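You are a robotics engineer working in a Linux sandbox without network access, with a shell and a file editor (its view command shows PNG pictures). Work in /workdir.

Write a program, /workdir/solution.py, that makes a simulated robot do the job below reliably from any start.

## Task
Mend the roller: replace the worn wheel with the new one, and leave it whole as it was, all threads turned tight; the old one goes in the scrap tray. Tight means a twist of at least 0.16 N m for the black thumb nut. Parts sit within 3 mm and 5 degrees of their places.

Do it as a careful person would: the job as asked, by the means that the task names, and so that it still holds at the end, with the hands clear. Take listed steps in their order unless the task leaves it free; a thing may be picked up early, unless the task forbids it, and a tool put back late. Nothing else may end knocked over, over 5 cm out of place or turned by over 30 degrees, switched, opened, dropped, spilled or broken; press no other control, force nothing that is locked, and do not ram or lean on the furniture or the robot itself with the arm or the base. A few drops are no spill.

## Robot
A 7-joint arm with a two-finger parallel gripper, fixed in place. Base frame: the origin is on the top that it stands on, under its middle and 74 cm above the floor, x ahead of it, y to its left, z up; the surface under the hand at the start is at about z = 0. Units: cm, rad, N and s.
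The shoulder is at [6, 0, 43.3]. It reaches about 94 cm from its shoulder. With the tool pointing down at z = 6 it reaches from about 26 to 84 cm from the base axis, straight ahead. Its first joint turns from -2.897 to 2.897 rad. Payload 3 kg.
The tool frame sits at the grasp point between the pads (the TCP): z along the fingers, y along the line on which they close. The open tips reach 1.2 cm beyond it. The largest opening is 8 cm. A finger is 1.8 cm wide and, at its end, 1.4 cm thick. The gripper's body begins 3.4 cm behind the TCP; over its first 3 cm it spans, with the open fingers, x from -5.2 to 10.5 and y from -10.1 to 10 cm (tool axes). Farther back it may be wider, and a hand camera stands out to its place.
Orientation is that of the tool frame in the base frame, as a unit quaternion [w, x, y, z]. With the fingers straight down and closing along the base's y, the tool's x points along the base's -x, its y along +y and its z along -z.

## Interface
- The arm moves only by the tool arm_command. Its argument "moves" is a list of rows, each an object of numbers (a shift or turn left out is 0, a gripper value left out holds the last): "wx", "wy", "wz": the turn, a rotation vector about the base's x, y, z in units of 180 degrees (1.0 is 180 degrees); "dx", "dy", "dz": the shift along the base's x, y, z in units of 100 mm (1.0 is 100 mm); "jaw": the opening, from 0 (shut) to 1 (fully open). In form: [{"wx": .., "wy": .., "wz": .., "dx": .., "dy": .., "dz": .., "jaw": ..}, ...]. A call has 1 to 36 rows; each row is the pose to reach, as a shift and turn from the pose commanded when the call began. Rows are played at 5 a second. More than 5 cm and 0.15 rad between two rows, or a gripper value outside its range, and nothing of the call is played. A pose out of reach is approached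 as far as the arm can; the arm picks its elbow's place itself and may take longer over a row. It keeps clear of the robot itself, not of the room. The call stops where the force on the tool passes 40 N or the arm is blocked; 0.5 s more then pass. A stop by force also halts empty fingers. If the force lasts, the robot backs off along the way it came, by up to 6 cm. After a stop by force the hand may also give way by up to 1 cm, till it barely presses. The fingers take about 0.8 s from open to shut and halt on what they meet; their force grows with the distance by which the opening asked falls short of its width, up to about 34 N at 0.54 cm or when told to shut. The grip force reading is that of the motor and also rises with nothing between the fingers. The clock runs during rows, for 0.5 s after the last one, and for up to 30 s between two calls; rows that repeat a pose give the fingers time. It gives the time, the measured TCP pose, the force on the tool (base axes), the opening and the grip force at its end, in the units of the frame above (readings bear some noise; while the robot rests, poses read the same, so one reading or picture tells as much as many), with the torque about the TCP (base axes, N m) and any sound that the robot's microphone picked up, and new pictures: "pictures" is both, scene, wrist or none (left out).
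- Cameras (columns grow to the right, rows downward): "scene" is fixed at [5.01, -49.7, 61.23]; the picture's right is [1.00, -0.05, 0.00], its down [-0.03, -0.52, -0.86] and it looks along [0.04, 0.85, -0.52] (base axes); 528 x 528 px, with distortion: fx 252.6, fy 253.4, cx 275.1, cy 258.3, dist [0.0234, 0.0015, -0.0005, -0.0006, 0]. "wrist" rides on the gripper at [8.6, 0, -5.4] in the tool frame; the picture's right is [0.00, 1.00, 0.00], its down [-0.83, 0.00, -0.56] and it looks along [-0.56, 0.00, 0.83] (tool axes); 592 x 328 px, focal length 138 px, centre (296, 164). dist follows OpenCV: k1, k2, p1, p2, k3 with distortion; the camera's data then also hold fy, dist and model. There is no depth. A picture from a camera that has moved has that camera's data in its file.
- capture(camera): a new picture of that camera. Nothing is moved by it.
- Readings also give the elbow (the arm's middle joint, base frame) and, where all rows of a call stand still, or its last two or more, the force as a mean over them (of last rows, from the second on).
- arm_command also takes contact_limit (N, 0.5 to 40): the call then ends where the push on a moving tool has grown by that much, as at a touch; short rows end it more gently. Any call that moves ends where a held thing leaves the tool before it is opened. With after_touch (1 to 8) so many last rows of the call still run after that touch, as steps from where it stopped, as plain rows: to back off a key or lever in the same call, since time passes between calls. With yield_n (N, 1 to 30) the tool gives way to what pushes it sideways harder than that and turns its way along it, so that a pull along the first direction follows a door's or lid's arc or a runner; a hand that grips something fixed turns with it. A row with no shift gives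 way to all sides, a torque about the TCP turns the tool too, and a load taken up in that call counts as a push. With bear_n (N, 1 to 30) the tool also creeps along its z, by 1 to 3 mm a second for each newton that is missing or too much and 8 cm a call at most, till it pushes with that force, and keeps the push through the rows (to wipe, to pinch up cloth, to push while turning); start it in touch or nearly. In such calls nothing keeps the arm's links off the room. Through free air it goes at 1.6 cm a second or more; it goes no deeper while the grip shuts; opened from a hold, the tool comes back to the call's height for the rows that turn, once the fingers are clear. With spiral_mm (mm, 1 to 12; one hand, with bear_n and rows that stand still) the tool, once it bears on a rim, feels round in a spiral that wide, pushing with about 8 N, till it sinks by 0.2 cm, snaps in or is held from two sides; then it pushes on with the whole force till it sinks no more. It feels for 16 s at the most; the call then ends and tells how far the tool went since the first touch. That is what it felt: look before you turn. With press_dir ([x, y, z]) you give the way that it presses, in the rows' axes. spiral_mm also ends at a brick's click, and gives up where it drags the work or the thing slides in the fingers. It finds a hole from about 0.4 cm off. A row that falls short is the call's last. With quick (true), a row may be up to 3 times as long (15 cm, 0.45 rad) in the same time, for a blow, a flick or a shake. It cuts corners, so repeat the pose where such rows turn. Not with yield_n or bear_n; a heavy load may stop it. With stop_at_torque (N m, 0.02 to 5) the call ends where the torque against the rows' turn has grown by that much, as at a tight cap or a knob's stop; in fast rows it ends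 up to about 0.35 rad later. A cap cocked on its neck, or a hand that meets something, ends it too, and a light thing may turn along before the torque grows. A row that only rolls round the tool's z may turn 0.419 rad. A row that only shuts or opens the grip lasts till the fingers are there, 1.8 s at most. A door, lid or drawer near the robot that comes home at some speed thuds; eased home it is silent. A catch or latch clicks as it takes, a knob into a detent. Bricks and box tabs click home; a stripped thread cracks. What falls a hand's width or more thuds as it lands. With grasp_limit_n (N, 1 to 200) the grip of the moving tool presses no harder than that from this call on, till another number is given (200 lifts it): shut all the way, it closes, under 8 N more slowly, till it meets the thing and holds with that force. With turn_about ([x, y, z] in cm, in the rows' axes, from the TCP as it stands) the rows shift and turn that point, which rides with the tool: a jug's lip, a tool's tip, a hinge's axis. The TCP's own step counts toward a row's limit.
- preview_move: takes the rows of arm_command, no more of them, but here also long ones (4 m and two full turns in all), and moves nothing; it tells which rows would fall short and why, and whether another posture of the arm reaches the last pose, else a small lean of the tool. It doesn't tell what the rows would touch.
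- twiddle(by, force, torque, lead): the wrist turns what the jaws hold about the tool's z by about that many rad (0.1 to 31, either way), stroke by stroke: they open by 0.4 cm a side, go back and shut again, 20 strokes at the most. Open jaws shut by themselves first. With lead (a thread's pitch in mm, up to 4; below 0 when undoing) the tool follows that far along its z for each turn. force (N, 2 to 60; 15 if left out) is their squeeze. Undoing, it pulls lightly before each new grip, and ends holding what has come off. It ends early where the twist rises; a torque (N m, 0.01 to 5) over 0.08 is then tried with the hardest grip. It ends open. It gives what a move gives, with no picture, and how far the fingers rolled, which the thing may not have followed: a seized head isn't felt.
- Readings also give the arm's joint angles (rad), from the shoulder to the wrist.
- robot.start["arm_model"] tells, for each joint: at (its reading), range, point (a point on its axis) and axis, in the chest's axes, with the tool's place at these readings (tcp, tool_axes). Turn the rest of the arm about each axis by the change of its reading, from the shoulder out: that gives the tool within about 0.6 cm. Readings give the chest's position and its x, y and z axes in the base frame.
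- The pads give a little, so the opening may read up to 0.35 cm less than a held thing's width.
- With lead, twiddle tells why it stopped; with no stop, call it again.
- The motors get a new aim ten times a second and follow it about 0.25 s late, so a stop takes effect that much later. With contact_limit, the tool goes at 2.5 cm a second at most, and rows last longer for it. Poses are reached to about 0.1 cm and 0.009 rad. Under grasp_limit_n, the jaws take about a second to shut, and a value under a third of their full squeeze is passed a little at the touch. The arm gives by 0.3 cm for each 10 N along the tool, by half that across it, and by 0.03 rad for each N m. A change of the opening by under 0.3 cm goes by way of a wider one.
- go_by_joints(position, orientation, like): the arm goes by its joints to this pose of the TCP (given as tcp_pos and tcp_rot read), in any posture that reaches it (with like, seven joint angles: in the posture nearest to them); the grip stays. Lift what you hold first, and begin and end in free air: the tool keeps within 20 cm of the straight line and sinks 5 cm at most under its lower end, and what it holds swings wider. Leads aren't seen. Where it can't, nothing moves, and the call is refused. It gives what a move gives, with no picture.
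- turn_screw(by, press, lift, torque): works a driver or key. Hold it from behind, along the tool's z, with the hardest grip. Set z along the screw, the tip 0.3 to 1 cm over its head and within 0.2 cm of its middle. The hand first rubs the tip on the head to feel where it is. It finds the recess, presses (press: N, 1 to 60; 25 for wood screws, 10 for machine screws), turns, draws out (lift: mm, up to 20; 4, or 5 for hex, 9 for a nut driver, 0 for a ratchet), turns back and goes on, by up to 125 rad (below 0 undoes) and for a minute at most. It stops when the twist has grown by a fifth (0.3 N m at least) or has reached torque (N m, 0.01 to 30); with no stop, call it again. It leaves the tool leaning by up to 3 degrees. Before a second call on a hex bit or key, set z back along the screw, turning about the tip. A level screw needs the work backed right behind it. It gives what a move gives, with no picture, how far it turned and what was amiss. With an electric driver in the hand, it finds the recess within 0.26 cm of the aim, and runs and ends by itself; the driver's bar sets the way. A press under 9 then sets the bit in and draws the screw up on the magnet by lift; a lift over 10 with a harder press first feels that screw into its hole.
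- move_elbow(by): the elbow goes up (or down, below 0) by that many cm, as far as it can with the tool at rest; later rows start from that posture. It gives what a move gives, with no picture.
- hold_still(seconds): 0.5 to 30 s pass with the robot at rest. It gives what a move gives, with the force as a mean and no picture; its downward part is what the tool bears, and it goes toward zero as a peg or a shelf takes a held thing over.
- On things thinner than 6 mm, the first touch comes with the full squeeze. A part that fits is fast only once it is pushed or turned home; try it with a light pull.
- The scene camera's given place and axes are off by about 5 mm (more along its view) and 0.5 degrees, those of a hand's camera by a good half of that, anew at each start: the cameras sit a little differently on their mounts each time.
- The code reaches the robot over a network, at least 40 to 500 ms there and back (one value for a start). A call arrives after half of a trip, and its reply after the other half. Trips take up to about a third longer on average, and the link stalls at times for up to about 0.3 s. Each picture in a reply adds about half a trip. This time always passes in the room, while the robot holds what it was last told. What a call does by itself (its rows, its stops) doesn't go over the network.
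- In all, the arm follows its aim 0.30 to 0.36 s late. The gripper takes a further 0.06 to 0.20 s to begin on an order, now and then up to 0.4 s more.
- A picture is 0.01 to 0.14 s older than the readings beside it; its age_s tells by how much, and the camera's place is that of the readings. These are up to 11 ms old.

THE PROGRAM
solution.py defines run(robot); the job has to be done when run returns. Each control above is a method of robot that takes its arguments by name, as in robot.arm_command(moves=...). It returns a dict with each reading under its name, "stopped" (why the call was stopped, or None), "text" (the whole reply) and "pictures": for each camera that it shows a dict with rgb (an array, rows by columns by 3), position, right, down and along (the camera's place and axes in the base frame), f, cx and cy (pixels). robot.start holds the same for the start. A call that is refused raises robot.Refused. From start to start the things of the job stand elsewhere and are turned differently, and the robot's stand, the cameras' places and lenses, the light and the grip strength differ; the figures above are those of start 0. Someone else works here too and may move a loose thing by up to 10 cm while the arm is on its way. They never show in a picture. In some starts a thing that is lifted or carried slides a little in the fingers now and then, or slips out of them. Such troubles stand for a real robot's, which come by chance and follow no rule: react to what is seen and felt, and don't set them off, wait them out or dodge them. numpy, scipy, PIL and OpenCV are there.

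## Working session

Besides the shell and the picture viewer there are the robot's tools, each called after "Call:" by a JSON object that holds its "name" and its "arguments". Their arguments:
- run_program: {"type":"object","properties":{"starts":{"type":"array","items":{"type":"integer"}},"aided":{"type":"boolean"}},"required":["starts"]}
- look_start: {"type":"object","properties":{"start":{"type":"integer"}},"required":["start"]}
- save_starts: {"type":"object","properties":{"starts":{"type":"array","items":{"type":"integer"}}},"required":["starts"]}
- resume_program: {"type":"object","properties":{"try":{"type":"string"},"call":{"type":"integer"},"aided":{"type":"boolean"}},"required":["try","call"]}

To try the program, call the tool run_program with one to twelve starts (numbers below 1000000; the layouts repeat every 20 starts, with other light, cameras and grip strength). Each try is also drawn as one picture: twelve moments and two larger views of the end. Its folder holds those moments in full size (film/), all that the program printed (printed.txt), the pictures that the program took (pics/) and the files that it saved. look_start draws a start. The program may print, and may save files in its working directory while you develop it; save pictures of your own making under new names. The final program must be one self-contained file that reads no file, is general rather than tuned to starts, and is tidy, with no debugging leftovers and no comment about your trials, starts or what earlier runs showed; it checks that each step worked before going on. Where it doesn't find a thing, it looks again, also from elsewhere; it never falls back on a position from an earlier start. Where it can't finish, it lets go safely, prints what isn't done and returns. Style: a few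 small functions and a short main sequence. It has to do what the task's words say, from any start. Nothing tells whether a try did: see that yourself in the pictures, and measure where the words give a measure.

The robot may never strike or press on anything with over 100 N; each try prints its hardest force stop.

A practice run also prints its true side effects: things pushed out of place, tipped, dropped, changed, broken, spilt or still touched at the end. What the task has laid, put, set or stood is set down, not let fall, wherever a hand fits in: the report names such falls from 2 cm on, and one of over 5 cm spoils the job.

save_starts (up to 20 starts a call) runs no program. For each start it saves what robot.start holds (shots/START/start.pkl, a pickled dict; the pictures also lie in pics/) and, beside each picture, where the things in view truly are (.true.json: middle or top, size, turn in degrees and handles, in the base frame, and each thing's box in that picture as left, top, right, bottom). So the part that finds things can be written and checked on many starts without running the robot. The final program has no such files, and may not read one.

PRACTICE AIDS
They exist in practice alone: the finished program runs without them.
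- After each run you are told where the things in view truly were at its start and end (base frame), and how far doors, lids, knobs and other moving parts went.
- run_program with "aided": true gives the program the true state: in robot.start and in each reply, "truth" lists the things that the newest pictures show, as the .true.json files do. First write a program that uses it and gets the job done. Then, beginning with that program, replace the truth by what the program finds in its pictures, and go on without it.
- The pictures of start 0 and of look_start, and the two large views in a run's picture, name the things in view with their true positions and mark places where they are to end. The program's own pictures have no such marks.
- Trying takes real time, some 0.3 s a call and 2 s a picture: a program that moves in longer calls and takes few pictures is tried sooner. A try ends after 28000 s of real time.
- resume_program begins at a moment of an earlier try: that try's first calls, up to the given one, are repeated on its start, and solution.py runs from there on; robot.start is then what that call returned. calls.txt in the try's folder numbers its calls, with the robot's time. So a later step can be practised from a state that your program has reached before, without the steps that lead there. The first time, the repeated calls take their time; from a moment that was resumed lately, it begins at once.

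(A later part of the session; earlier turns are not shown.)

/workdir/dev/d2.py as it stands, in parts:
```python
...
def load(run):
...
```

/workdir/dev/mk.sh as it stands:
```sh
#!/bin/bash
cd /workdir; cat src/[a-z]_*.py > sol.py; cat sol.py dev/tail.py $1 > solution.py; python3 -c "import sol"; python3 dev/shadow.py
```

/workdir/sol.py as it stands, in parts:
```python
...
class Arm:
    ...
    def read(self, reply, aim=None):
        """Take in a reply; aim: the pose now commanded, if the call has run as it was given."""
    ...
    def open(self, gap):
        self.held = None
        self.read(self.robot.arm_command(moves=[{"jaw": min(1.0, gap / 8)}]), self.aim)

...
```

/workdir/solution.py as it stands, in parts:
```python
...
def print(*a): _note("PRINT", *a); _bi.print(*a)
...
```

Call:
{"name": "run_program", "arguments": {"starts": [178,279,380,481,582,683,784,885,986,1087,1188,1289], "aided": false}}

```text
start 178: the program ran to its end; ended at 726 s after 171 calls; force stops 0; side effects: none; picture: runs/031_start178/film.png
truly, at the start (base frame, cm): new wheel middle [50.9, 25.1, 1.3], turned -80.0 degrees; brass collar middle [60.7, 21.3, 10.2], turned -135.0 degrees; black thumb nut middle [60.7, 21.3, 11.6], turned -135.0 degrees; worn wheel middle [60.7, 21.3, 8.3], turned -135.0 degrees; scrap tray top [53.6, 7.2, 0.4], turned -135.0 degrees; bypass diode middle [38.1, -1.9, 1.5], turned -135.0 degrees; white breather vent middle [38.6, -8.9, 1.5], turned -135.0 degrees; bypass diode middle [34.9, -5.2, 1.5], turned 45.0 degrees; scrap tray middle [53.6, 7.2, 1.5], turned -135.0 degrees; diode board middle [36.6, -6.9, 0.6], turned -135.0 degrees; bypass diode middle [31.6, -8.4, 1.5], turned -135.0 degrees; brass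 terminal block middle [33.1, 7.2, 0.5], turned -132.0 degrees; brass terminal block middle [29.6, 3.7, 0.5], turned -137.0 degrees; roller leaflet middle [77.7, 3.8, 13.3], turned -136.0 degrees; junction box leaflet middle [39.4, -36.5, 13.3], turned -135.0 degrees
truly, at the end (base frame, cm): new wheel middle [60.7, 21.3, 8.3], turned -42.0 degrees; brass collar middle [60.7, 21.4, 10.2], turned -138.0 degrees; black thumb nut middle [60.7, 21.3, 11.6], turned 54.0 degrees; worn wheel middle [53.6, 7.1, 1.7], turned 168.0 degrees; scrap tray top [53.6, 7.2, 0.4], turned -135.0 degrees; scrap tray middle [53.6, 7.2, 1.5], turned -135.0 degrees; bypass diode middle [38.1, -1.9, 1.5], turned -135.0 degrees; roller leaflet middle [77.7, 3.8, 13.3], turned -136.0 degrees; brass terminal block middle [33.1, 7.2, 0.5], turned -132.0 degrees; bypass diode middle [34.9, -5.2, 1.5], turned 45.0 degrees; white breather vent middle [38.6, -8.9, 1.5], turned -135.0 degrees; diode board middle [36.6, -6.9, 0.6], turned -135.0 degrees; roller parts board middle [69.9, 31.9, 1.0], turned -135.0 degrees
Setback: the brass collar is no longer where it lay.
Done: the new wheel is on, the nut is tight and the worn wheel is in the scrap tray.

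start 279: the program ran to its end; ended at 786 s after 209 calls; force stops 0; side effects: none; picture: runs/031_start279/film.png
truly, at the start (base frame, cm): new wheel middle [58.6, 30.8, 2.1], turned 53.0 degrees; brass collar middle [53.6, 28.4, 10.2], turned -135.0 degrees; black thumb nut middle [53.6, 28.4, 11.6], turned -135.0 degrees; worn wheel middle [53.6, 28.4, 8.3], turned -135.0 degrees; scrap tray top [46.5, 14.3, 0.4], turned -135.0 degrees; roller leaflet middle [66.3, 6.7, 13.3], turned -135.0 degrees; white breather vent middle [31.5, -1.8, 1.5], turned -135.0 degrees; scrap tray middle [46.5, 14.3, 1.5], turned -135.0 degrees; bypass diode middle [31.0, 5.2, 1.5], turned -135.0 degrees; junction box leaflet middle [32.3, -29.5, 13.3], turned -135.0 degrees; diode board middle [29.6, 0.1, 0.6], turned -135.0 degrees; bypass diode middle [27.8, 1.9, 1.5], turned 45.0 degrees; bypass diode middle [24.5, -1.3, 1.5], turned -135.0 degrees
truly, at the end (base frame, cm): new wheel middle [53.6, 28.4, 8.3], turned -166.0 degrees; brass collar middle [53.6, 28.4, 10.2], turned -161.0 degrees; black thumb nut middle [53.6, 28.4, 11.6], turned 26.0 degrees; worn wheel middle [46.6, 14.4, 1.7], turned 124.0 degrees; scrap tray top [46.5, 14.3, 0.4], turned -135.0 degrees; scrap tray middle [46.5, 14.3, 1.5], turned -135.0 degrees; roller leaflet middle [66.3, 6.7, 13.3], turned -135.0 degrees; bypass diode middle [31.0, 5.2, 1.5], turned -135.0 degrees; brass terminal block middle [26.0, 14.3, 0.5], turned -132.0 degrees; bypass diode middle [27.8, 1.9, 1.5], turned 45.0 degrees; white breather vent middle [31.5, -1.8, 1.5], turned -135.0 degrees; diode board middle [29.6, 0.1, 0.6], turned -135.0 degrees; brass terminal block middle [22.5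, 10.7, 0.5], turned -137.0 degrees; bypass diode middle [24.5, -1.3, 1.5], turned -135.0 degrees; brass terminal block middle [19.0, 7.2, 0.5], turned -135.0 degrees; roller parts board middle [62.8, 39.0, 1.0], turned -135.0 degrees
Setback: the brass collar left the fingers.
Done: the new wheel is on, the nut is tight and the worn wheel is in the scrap tray.

start 380: the program ran to its end; ended at 769 s after 187 calls; force stops 0; side effects: none; picture: runs/031_start380/film.png
truly, at the start (base frame, cm): new wheel middle [48.2, 23.3, 1.9], turned 1.0 degrees; black thumb nut middle [53.6, 21.3, 11.6], turned -135.0 degrees; worn wheel middle [53.6, 21.3, 8.3], turned -135.0 degrees; scrap tray top [46.5, 7.2, 0.4], turned -135.0 degrees; scrap tray middle [46.5, 7.2, 1.5], turned -135.0 degrees; roller parts board middle [62.8, 31.9, 1.0], turned -135.0 degrees; brass terminal block middle [26.0, 7.2, 0.5], turned -132.0 degrees
truly, at the end (base frame, cm): new wheel middle [53.6, 21.4, 8.3], turned 26.0 degrees; brass collar middle [53.6, 21.3, 10.2], turned -135.0 degrees; black thumb nut middle [53.6, 21.3, 11.6], turned 33.0 degrees; worn wheel middle [46.4, 7.4, 1.7], turned -148.0 degrees; scrap tray top [46.6, 7.2, 0.4], turned -135.0 degrees; scrap tray middle [46.6, 7.2, 1.5], turned -135.0 degrees; bypass diode middle [31.0, -1.9, 1.5], turned -135.0 degrees; roller leaflet middle [72.3, 5.7, 13.3], turned -136.0 degrees; brass terminal block middle [26.0, 7.2, 0.5], turned -132.0 degrees; bypass diode middle [27.8, -5.2, 1.5], turned 45.0 degrees; white breather vent middle [31.5, -8.9, 1.5], turned -135.0 degrees; diode board middle [29.6, -6.9, 0.6], turned -135.0 degrees; brass terminal block middle [22.5, 3.7, 0.5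], turned -137.0 degrees; bypass diode middle [24.5, -8.4, 1.5], turned -135.0 degrees; brass terminal block middle [19.0, 0.1, 0.5], turned -135.0 degrees; roller parts board middle [62.8, 31.9, 1.0], turned -135.0 degrees
Done: the new wheel is on, the nut is tight and the worn wheel is in the scrap tray.

start 481: the program ran to its end; ended at 742 s after 162 calls; force stops 0; side effects: none; picture: runs/031_start481/film.png
truly, at the start (base frame, cm): new wheel middle [71.0, 30.7, 2.1], turned 164.0 degrees; black thumb nut middle [60.7, 21.3, 11.6], turned -135.0 degrees; worn wheel middle [60.7, 21.3, 8.3], turned -135.0 degrees; scrap tray top [53.6, 7.2, 0.4], turned -135.0 degrees; scrap tray middle [53.6, 7.2, 1.5], turned -135.0 degrees; bypass diode middle [38.1, -1.9, 1.5], turned -135.0 degrees; white breather vent middle [38.6, -8.9, 1.5], turned -135.0 degrees; bypass diode middle [34.9, -5.2, 1.5], turned 45.0 degrees; diode board middle [36.6, -6.9, 0.6], turned -135.0 degrees; roller leaflet middle [77.8, 3.7, 13.3], turned -134.0 degrees; bypass diode middle [31.6, -8.4, 1.5], turned -135.0 degrees; brass terminal block middle [33.1, 7.2, 0.5], turned -132.0 degrees; brass terminal block middle [29.6, 3.7, 0.5], turned -137.0 degrees
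truly, at the end (base frame, cm): new wheel middle [60.6, 21.3, 8.3], turned 129.0 degrees; black thumb nut middle [60.7, 21.3, 11.6], turned 33.0 degrees; worn wheel middle [53.6, 7.3, 1.7], turned -102.0 degrees; scrap tray top [53.6, 7.2, 0.4], turned -135.0 degrees; scrap tray middle [53.6, 7.2, 1.5], turned -135.0 degrees; roller leaflet middle [77.8, 3.7, 13.3], turned -134.0 degrees; bypass diode middle [38.1, -1.9, 1.5], turned -135.0 degrees; brass terminal block middle [33.1, 7.2, 0.5], turned -132.0 degrees; white breather vent middle [38.6, -8.9, 1.5], turned -135.0 degrees; diode board middle [36.6, -6.9, 0.6], turned -135.0 degrees; brass terminal block middle [29.6, 3.7, 0.5], turned -137.0 degrees
Done: the new wheel is on, the nut is tight and the worn wheel is in the scrap tray.

start 582: the program ran to its end; ended at 711 s after 165 calls; force stops 0; side effects: none; picture: runs/031_start582/film.png
truly, at the start (base frame, cm): new wheel middle [70.7, 36.3, 2.1], turned 7.0 degrees; brass collar middle [64.2, 24.9, 10.2], turned -135.0 degrees; black thumb nut middle [64.2, 24.9, 11.6], turned -135.0 degrees; worn wheel middle [64.2, 24.9, 8.3], turned -135.0 degrees; scrap tray top [57.1, 10.7, 0.4], turned -135.0 degrees; brass terminal block middle [36.6, 10.7, 0.5], turned -132.0 degrees; scrap tray middle [57.1, 10.7, 1.5], turned -135.0 degrees
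truly, at the end (base frame, cm): new wheel middle [64.2, 24.9, 8.3], turned 20.0 degrees; brass collar middle [64.2, 24.8, 10.2], turned -125.0 degrees; black thumb nut middle [64.2, 24.9, 11.6], turned 56.0 degrees; worn wheel middle [57.3, 10.7, 1.7], turned 154.0 degrees; scrap tray top [57.2, 10.7, 0.4], turned -135.0 degrees; scrap tray middle [57.2, 10.7, 1.5], turned -135.0 degrees; roller leaflet middle [78.7, 6.3, 13.3], turned -135.0 degrees; bypass diode middle [41.6, 1.6, 1.5], turned -135.0 degrees; brass terminal block middle [36.6, 10.7, 0.5], turned -132.0 degrees; white breather vent middle [42.1, -5.4, 1.5], turned -135.0 degrees; brass terminal block middle [33.1, 7.2, 0.5], turned -137.0 degrees; diode board middle [40.2, -3.4, 0.6], turned -135.0 degrees; brass terminal block middle [29.6, 3.7, 0.5], turned -135.0 degrees; roller parts board middle [75.2, 34.8, 1.0], turned -152.0 degrees
Done: the new wheel is on, the nut is tight and the worn wheel is in the scrap tray.

start 683: the program ran to its end; ended at 752 s after 171 calls; force stops 0; side effects: none; picture: runs/031_start683/film.png
truly, at the start (base frame, cm): new wheel middle [67.7, 44.2, 2.1], turned -46.0 degrees; brass collar middle [53.6, 28.4, 10.2], turned -135.0 degrees; black thumb nut middle [53.6, 28.4, 11.6], turned -135.0 degrees; worn wheel middle [53.6, 28.4, 8.3], turned -135.0 degrees; scrap tray top [46.5, 14.3, 0.4], turned -135.0 degrees; junction box leaflet middle [32.3, -29.5, 13.3], turned -135.0 degrees; white breather vent middle [31.5, -1.8, 1.5], turned -135.0 degrees; diode board middle [29.6, 0.1, 0.6], turned -135.0 degrees; bypass diode middle [27.8, 1.9, 1.5], turned 45.0 degrees; bypass diode middle [31.0, 5.2, 1.5], turned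 -135.0 degrees; bypass diode middle [24.5, -1.3, 1.5], turned -135.0 degrees
truly, at the end (base frame, cm): new wheel middle [53.6, 28.4, 8.3], turned -80.0 degrees; brass collar middle [53.6, 28.4, 10.2], turned -100.0 degrees; black thumb nut middle [53.6, 28.4, 11.6], turned 27.0 degrees; worn wheel middle [46.6, 14.3, 1.7], turned -86.0 degrees; scrap tray top [46.5, 14.3, 0.4], turned -135.0 degrees; scrap tray middle [46.5, 14.3, 1.5], turned -135.0 degrees; bypass diode middle [31.0, 5.2, 1.5], turned -135.0 degrees; roller leaflet middle [74.5, 13.6, 13.3], turned -134.0 degrees; white breather vent middle [31.5, -1.8, 1.5], turned -135.0 degrees; brass terminal block middle [26.0, 14.3, 0.5], turned -132.0 degrees; bypass diode middle [27.8, 1.9, 1.5], turned 45.0 degrees; diode board middle [29.6, 0.1, 0.6], turned -135.0 degrees; brass terminal block middle [22.5, 10.7, 0.5], turned -137.0 degrees; bypass diode middle [24.5, -1.3, 1.5], turned -135.0 degrees; brass terminal block middle [19.0, 7.2, 0.5], turned -135.0 degrees
Setback: the brass collar is no longer where it lay.
Done: the new wheel is on, the nut is tight and the worn wheel is in the scrap tray.

start 784: the program ran to its end; ended at 728 s after 159 calls; force stops 0; side effects: none; picture: runs/031_start784/film.png
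truly, at the start (base frame, cm): new wheel middle [44.1, 41.5, 1.3], turned 133.0 degrees; brass collar middle [53.6, 28.4, 10.2], turned -135.0 degrees; black thumb nut middle [53.6, 28.4, 11.6], turned -135.0 degrees; worn wheel middle [53.6, 28.4, 8.3], turned -135.0 degrees; scrap tray top [46.5, 14.3, 0.4], turned -135.0 degrees; scrap tray middle [46.5, 14.3, 1.5], turned -135.0 degrees
truly, at the end (base frame, cm): new wheel middle [53.6, 28.4, 8.3], turned 117.0 degrees; brass collar middle [53.6, 28.4, 10.2], turned -135.0 degrees; black thumb nut middle [53.6, 28.4, 11.6], turned 27.0 degrees; worn wheel middle [46.7, 14.2, 1.7], turned 169.0 degrees; scrap tray top [46.5, 14.3, 0.4], turned -135.0 degrees; scrap tray middle [46.5, 14.3, 1.5], turned -135.0 degrees; roller leaflet middle [69.0, 10.2, 13.3], turned -134.0 degrees; bypass diode middle [31.0, 5.2, 1.5], turned -135.0 degrees; brass terminal block middle [26.0, 14.3, 0.5], turned -132.0 degrees; bypass diode middle [27.8, 1.9, 1.5], turned 45.0 degrees; white breather vent middle [31.5, -1.8, 1.5], turned -135.0 degrees; diode board middle [29.6, 0.1, 0.6], turned -135.0 degrees; brass terminal block middle [22.5, 10.7, 0.5], turned -137.0 degrees; bypass diode middle [24.5, -1.3, 1.5], turned -135.0 degrees; brass terminal block middle [19.0, 7.2, 0.5], turned -135.0 degrees; roller parts board middle [62.8, 39.0, 1.0], turned -135.0 degrees
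Done: the new wheel is on, the nut is tight and the worn wheel is in the scrap tray.

start 885: the program ran to its end; ended at 879 s after 245 calls; force stops 0; side effects: none; picture: runs/031_start885/film.png
truly, at the start (base frame, cm): new wheel middle [77.0, 39.3, 1.8], turned 167.0 degrees; black thumb nut middle [64.2, 24.9, 11.6], turned -135.0 degrees; worn wheel middle [64.2, 24.9, 8.3], turned -135.0 degrees; scrap tray top [57.1, 10.7, 0.4], turned -135.0 degrees; scrap tray middle [57.1, 10.7, 1.5], turned -135.0 degrees; bypass diode middle [41.6, 1.6, 1.5], turned -135.0 degrees; brass terminal block middle [36.6, 10.7, 0.5], turned -132.0 degrees; brass terminal block middle [33.1, 7.2, 0.5], turned -137.0 degrees; bypass diode middle [38.4, -1.6, 1.5], turned 45.0 degrees; white breather vent middle [42.1, -5.4, 1.5], turned -135.0 degrees; diode board middle [40.2, -3.4, 0.6], turned -135.0 degrees
truly, at the end (base frame, cm): new wheel middle [64.2, 24.9, 8.3], turned -111.0 degrees; brass collar middle [64.2, 24.8, 10.2], turned -123.0 degrees; black thumb nut middle [64.2, 24.9, 11.6], turned 19.0 degrees; worn wheel middle [57.2, 10.8, 1.7], turned 124.0 degrees; scrap tray top [57.2, 10.7, 0.4], turned -135.0 degrees; scrap tray middle [57.2, 10.7, 1.5], turned -135.0 degrees; roller leaflet middle [80.0, 6.7, 13.3], turned -131.0 degrees; bypass diode middle [41.6, 1.6, 1.5], turned -135.0 degrees; brass terminal block middle [36.6, 10.7, 0.5], turned -132.0 degrees; bypass diode middle [38.4, -1.6, 1.5], turned 45.0 degrees; white breather vent middle [42.1, -5.4, 1.5], turned -135.0 degrees; diode board middle [40.2, -3.4, 0.6], turned -135.0 degrees; brass terminal block middle [33.1, 7.2, 0.5], turned -137.0 degrees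; bypass diode middle [35.1, -4.9, 1.5], turned -135.0 degrees; brass terminal block middle [29.6, 3.7, 0.5], turned -135.0 degrees; roller parts board middle [68.7, 36.0, 1.0], turned -104.0 degrees
Setback: the new wheel left the fingers.
Setback: the brass collar is no longer where it lay.
Done: the new wheel is on, the nut is tight and the worn wheel is in the scrap tray.

start 986: the program ran to its end; ended at 728 s after 161 calls; force stops 0; side effects: none; picture: runs/031_start986/film.png
truly, at the start (base frame, cm): new wheel middle [57.0, 28.5, 2.1], turned -115.0 degrees; brass collar middle [50.1, 10.7, 10.2], turned -135.0 degrees; black thumb nut middle [50.1, 10.7, 11.6], turned -135.0 degrees; worn wheel middle [50.1, 10.7, 8.3], turned -135.0 degrees; scrap tray top [43.0, -3.4, 0.4], turned -135.0 degrees; white breather vent middle [28.0, -19.5, 1.5], turned -135.0 degrees; junction box leaflet middle [28.7, -47.1, 13.3], turned -135.0 degrees; bypass diode middle [27.5, -12.5, 1.5], turned -135.0 degrees; diode board middle [26.0, -17.5, 0.6], turned -135.0 degrees; bypass diode middle [24.3, -15.8, 1.5], turned 45.0 degrees; bypass diode middle [21.0, -19.0, 1.5], turned -135.0 degrees; roller leaflet middle [66.0, -7.3, 13.3], turned -132.0 degrees; scrap tray middle [43.0, -3.4, 1.5], turned -135.0 degrees
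truly, at the end (base frame, cm): new wheel middle [50.0, 10.7, 8.3], turned -160.0 degrees; brass collar middle [50.0, 10.7, 10.2], turned -132.0 degrees; black thumb nut middle [50.1, 10.7, 11.6], turned 47.0 degrees; worn wheel middle [43.2, -3.5, 1.7], turned 149.0 degrees; scrap tray top [43.0, -3.4, 0.4], turned -135.0 degrees; scrap tray middle [43.0, -3.4, 1.5], turned -135.0 degrees; roller leaflet middle [66.0, -7.3, 13.3], turned -132.0 degrees; bypass diode middle [27.5, -12.5, 1.5], turned -135.0 degrees; brass terminal block middle [22.5, -3.4, 0.5], turned -132.0 degrees; bypass diode middle [24.3, -15.8, 1.5], turned 45.0 degrees; white breather vent middle [28.0, -19.5, 1.5], turned -135.0 degrees; diode board middle [26.0, -17.5, 0.6], turned -135.0 degrees; bypass diode middle [21.0, -19.0, 1.5], turned -135.0 degrees; brass terminal block middle [15.4, -10.5, 0.5], turned -135.0 degrees; brass terminal block middle [11.9, -14.0, 0.5], turned -131.0 degrees
Done: the new wheel is on, the nut is tight and the worn wheel is in the scrap tray.

start 1087: the program ran to its end; ended at 771 s after 191 calls; force stops 0; side effects: none; picture: runs/031_start1087/film.png
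truly, at the start (base frame, cm): new wheel middle [74.0, 20.9, 1.9], turned -36.0 degrees; brass collar middle [67.7, 21.3, 10.2], turned -135.0 degrees; black thumb nut middle [67.7, 21.3, 11.6], turned -135.0 degrees; worn wheel middle [67.7, 21.3, 8.3], turned -135.0 degrees; scrap tray top [60.7, 7.2, 0.4], turned -135.0 degrees; junction box leaflet middle [46.4, -36.5, 13.3], turned -135.0 degrees; white breather vent middle [45.7, -8.9, 1.5], turned -135.0 degrees; bypass diode middle [38.7, -8.4, 1.5], turned -135.0 degrees; bypass diode middle [41.9, -5.2, 1.5], turned 45.0 degrees; diode board middle [43.7, -6.9, 0.6], turned -135.0 degrees; junction box housing middle [28.1, -18.2, 2.1], turned -135.0 degrees; bypass diode middle [45.2, -1.9, 1.5], turned -135.0 degrees; brass terminal block middle [29.6, -3.4, 0.5], turned -131.0 degrees; brass terminal block middle [33.1, 0.1, 0.5], turned -135.0 degrees; brass terminal block middle [36.6, 3.7, 0.5], turned -137.0 degrees; brass terminal block middle [40.2, 7.2, 0.5], turned -132.0 degrees
truly, at the end (base frame, cm): new wheel middle [67.7, 21.3, 8.3], turned 176.0 degrees; brass collar middle [67.7, 21.3, 10.2], turned -133.0 degrees; black thumb nut middle [67.7, 21.3, 11.6], turned 53.0 degrees; worn wheel middle [60.9, 7.1, 1.7], turned 169.0 degrees; scrap tray top [60.7, 7.2, 0.4], turned -135.0 degrees; scrap tray middle [60.7, 7.2, 1.5], turned -135.0 degrees; roller leaflet middle [81.3, 1.2, 13.3], turned -135.0 degrees; bypass diode middle [45.2, -1.9, 1.5], turned -135.0 degrees; brass terminal block middle [40.2, 7.2, 0.5], turned -132.0 degrees; bypass diode middle [41.9, -5.2, 1.5], turned 45.0 degrees; white breather vent middle [45.7, -8.9, 1.5], turned -135.0 degrees; diode board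 middle [43.7, -6.9, 0.6], turned -135.0 degrees; brass terminal block middle [36.6, 3.7, 0.5], turned -137.0 degrees; bypass diode middle [38.7, -8.4, 1.5], turned -135.0 degrees; brass terminal block middle [33.1, 0.1, 0.5], turned -135.0 degrees; roller parts board middle [76.9, 31.9, 1.0], turned -135.0 degrees
Done: the new wheel is on, the nut is tight and the worn wheel is in the scrap tray.

start 1188: the program ran to its end; ended at 802 s after 212 calls; force stops 0; side effects: none; picture: runs/031_start1188/film.png
truly, at the start (base frame, cm): new wheel middle [74.3, 37.2, 1.3], turned -36.0 degrees; black thumb nut middle [57.1, 17.8, 11.6], turned -135.0 degrees; worn wheel middle [57.1, 17.8, 8.3], turned -135.0 degrees; scrap tray top [50.1, 3.7, 0.4], turned -135.0 degrees
truly, at the end (base frame, cm): new wheel middle [57.1, 17.8, 8.3], turned -58.0 degrees; black thumb nut middle [57.1, 17.8, 11.6], turned 52.0 degrees; worn wheel middle [50.0, 3.7, 1.7], turned -73.0 degrees; scrap tray top [50.1, 3.7, 0.4], turned -135.0 degrees; scrap tray middle [50.1, 3.7, 1.5], turned -135.0 degrees; bypass diode middle [34.6, -5.5, 1.5], turned -135.0 degrees; roller leaflet middle [78.9, 3.8, 13.3], turned -134.0 degrees; white breather vent middle [35.1, -12.5, 1.5], turned -135.0 degrees; brass terminal block middle [29.6, 3.7, 0.5], turned -132.0 degrees; bypass diode middle [31.3, -8.7, 1.5], turned 45.0 degrees; diode board middle [33.1, -10.5, 0.6], turned -135.0 degrees; brass terminal block middle [26.0, 0.1, 0.5], turned -137.0 degrees; bypass diode middle [28.1, -12.0, 1.5], turned -135.0 degrees; brass terminal block middle [22.5, -3.4, 0.5], turned -135.0 degrees; roller parts board middle [66.3, 28.4, 1.0], turned -135.0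 degrees
Done: the new wheel is on, the nut is tight and the worn wheel is in the scrap tray.

start 1289: the program ran to its end; ended at 740 s after 171 calls; force stops 0; side effects: none; picture: runs/031_start1289/film.png
truly, at the start (base frame, cm): new wheel middle [67.0, 44.4, 2.1], turned -69.0 degrees; brass collar middle [67.7, 28.4, 10.2], turned -135.0 degrees; black thumb nut middle [67.7, 28.4, 11.6], turned -135.0 degrees; worn wheel middle [67.7, 28.4, 8.3], turned -135.0 degrees; scrap tray top [60.7, 14.3, 0.4], turned -135.0 degrees; bypass diode middle [41.9, 1.9, 1.5], turned 45.0 degrees; white breather vent middle [45.7, -1.8, 1.5], turned -135.0 degrees; bypass diode middle [38.7, -1.4, 1.5], turned -135.0 degrees; bypass diode middle [45.2, 5.2, 1.5], turned -135.0 degrees; diode board middle [43.7, 0.1, 0.6], turned -135.0 degrees; brass terminal block middle [33.1, 7.2, 0.5], turned -135.0 degrees; brass terminal block middle [36.6, 10.7, 0.5], turned -137.0 degrees; brass terminal block middle [29.6, 3.7, 0.5], turned -131.0 degrees; brass terminal block middle [40.2, 14.3, 0.5], turned -132.0 degrees; junction box housing middle [28.1, -11.2, 2.1], turned -135.0 degrees; junction box leaflet middle [46.4, -29.5, 13.3], turned -135.0 degrees
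truly, at the end (base frame, cm): new wheel middle [67.8, 28.4, 8.3], turned -49.0 degrees; brass collar middle [67.7, 28.4, 10.2], turned -134.0 degrees; black thumb nut middle [67.7, 28.4, 11.6], turned 32.0 degrees; worn wheel middle [60.9, 14.3, 1.7], turned -160.0 degrees; scrap tray top [60.7, 14.3, 0.4], turned -135.0 degrees; scrap tray middle [60.7, 14.3, 1.5], turned -135.0 degrees; bypass diode middle [45.2, 5.2, 1.5], turned -135.0 degrees; roller leaflet middle [86.1, 13.5, 13.3], turned -136.0 degrees; brass terminal block middle [40.2, 14.3, 0.5], turned -132.0 degrees; bypass diode middle [41.9, 1.9, 1.5], turned 45.0 degrees; white breather vent middle [45.7, -1.8, 1.5], turned -135.0 degrees; diode board middle [43.7, 0.1, 0.6], turned -135.0 degrees; brass terminal block middle [36.6, 10.7, 0.5], turned -137.0 degrees; bypass diode middle [38.7, -1.4, 1.5], turned -135.0 degrees; brass terminal block middle [33.1, 7.2, 0.5], turned -135.0 degrees; brass terminal block middle [29.6, 3.7, 0.5], turned -131.0 degrees
Done: the new wheel is on, the nut is tight and the worn wheel is in the scrap tray.
```

```bash
cd /workdir && dev/mk.sh && cp sol.py solution.py && cp -r src src_v3 && wc -l solution.py && grep -nE "open\(|pickle|truth|import |print\(|TODO|debug|start [0-9]|trial" solution.py | grep -v "arm.open\|self.open\|def open" ; tail -62 solution.py; python3 - <<'E'
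import pickle,glob
bad=0
for r in sorted(glob.glob('runs/029_*')+glob.glob('runs/030_*')+glob.glob('runs/031_*')):
    L=pickle.load(open(r+'/log.pkl','rb'))
    t=[(kw,d) for n,kw,d,w in L if n=='twiddle' and kw['by']>0]
    if not all('rose to the torque' in (d['stopped'] or '') for kw,d in t[-2:]): bad+=1; print(r)
print('runs without two torque stops:',bad)
print(t[-1][0], t[-1][1]['stopped'], t[-1][1]['fingers rolled'])
E
```

```text
1023 solution.py
5:from collections import namedtuple
6:from contextlib import suppress
7:from functools import lru_cache
8:from itertools import product
10:import cv2
11:import numpy as np
12:from scipy import ndimage, optimize
13:from scipy.spatial.transform import Rotation
219:    """The pixels round a part in one view, to compare with the part drawn at a trial pose."""
997:            print(f"Setback: {reason}.")
1017:        print("Done: the new wheel is on, the nut is tight and the worn wheel is in the scrap tray.")
1019:        print(f"Stopped, as {trouble}. Not done: {'; '.join(to_do)}.")
1023:        print(f"The hand is not clear, as {trouble}.")
            self.fetch(part)
            deliver(part)
        except Slip:
            self.last[part] = Pose(self.arm.pos, UNKNOWN, 0.0)
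            self.arm.open(width(part) + PLAY)
            self.arm.robot.hold_still(seconds=2)         # till the fallen part lies still
            raise

    def confirm_scrap(self):
        """See that the worn wheel still lies in the tray, and put it back if it does not."""
        self.clear_hand()
        if not self.is_scrapped(self.look_at_tray()):
            self.shift(WORN, self.scrap)


# ---------------------------------------------------------------- the repair

STEPS = {
    "take off the thumb nut": lambda job: job.shift(NUT, job.park),
    "take off the collar": lambda job: job.shift(COLLAR, job.park),
    "put the worn wheel in the scrap tray": lambda job: job.shift(WORN, job.scrap),
    "fit the new wheel": lambda job: job.shift(NEW, job.mount),
    "fit the collar": lambda job: job.shift(COLLAR, job.mount),
    "screw the thumb nut on tight": lambda job: job.shift(NUT, job.mount),
    "see that the worn wheel still lies in the tray": lambda job: job.confirm_scrap(),
}


def persist(robot, step, subject):
    """Run a step, and begin it anew after each setback."""
    for _ in range(TRIES):
        try:
            return step(subject)
        except (Setback, robot.Refused) as setback:
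            reason = str(setback)
            print(f"Setback: {reason}.")
    raise Trouble(reason)


def withdraw(arm):
    """Lower anything still held till it is borne, let go, and lift the hand clear."""
    if arm.held:
        arm.held = None
        arm.feel(at_height(arm.aim[0], 1.0), step=0.3, contact_limit=3)
        arm.open(min(8, arm.gap + 1.5))
    arm.rise(SURVEY)


def run(robot):
    arm, to_do = Arm(robot), list(STEPS)
    try:
        job = Job(arm, persist(robot, survey, arm))
        while to_do:
            persist(robot, STEPS[to_do[0]], job)
            to_do.pop(0)
        print("Done: the new wheel is on, the nut is tight and the worn wheel is in the scrap tray.")
    except Trouble as trouble:
        print(f"Stopped, as {trouble}. Not done: {'; '.join(to_do)}.")
    try:
        persist(robot, withdraw, arm)
    except Trouble as trouble:
        print(f"The hand is not clear, as {trouble}.")
runs without two torque stops: 0
{'by': 2, 'force': 20, 'lead': 1.25, 'torque': 0.26} the twist at the wrist rose to the torque asked for 0.0
```

```bash
cd /workdir && sed -i 's/the part drawn at a trial pose/the part drawn at a guessed pose/' src/c_fit.py && dev/mk.sh && cp sol.py solution.py && md5sum solution.py && python3 -c "import ast;ast.parse(open('solution.py').read())" && grep -c "dev harness" solution.py
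```

```text
e6c957234e578c0da5e9d4876340a393  solution.py
0
```

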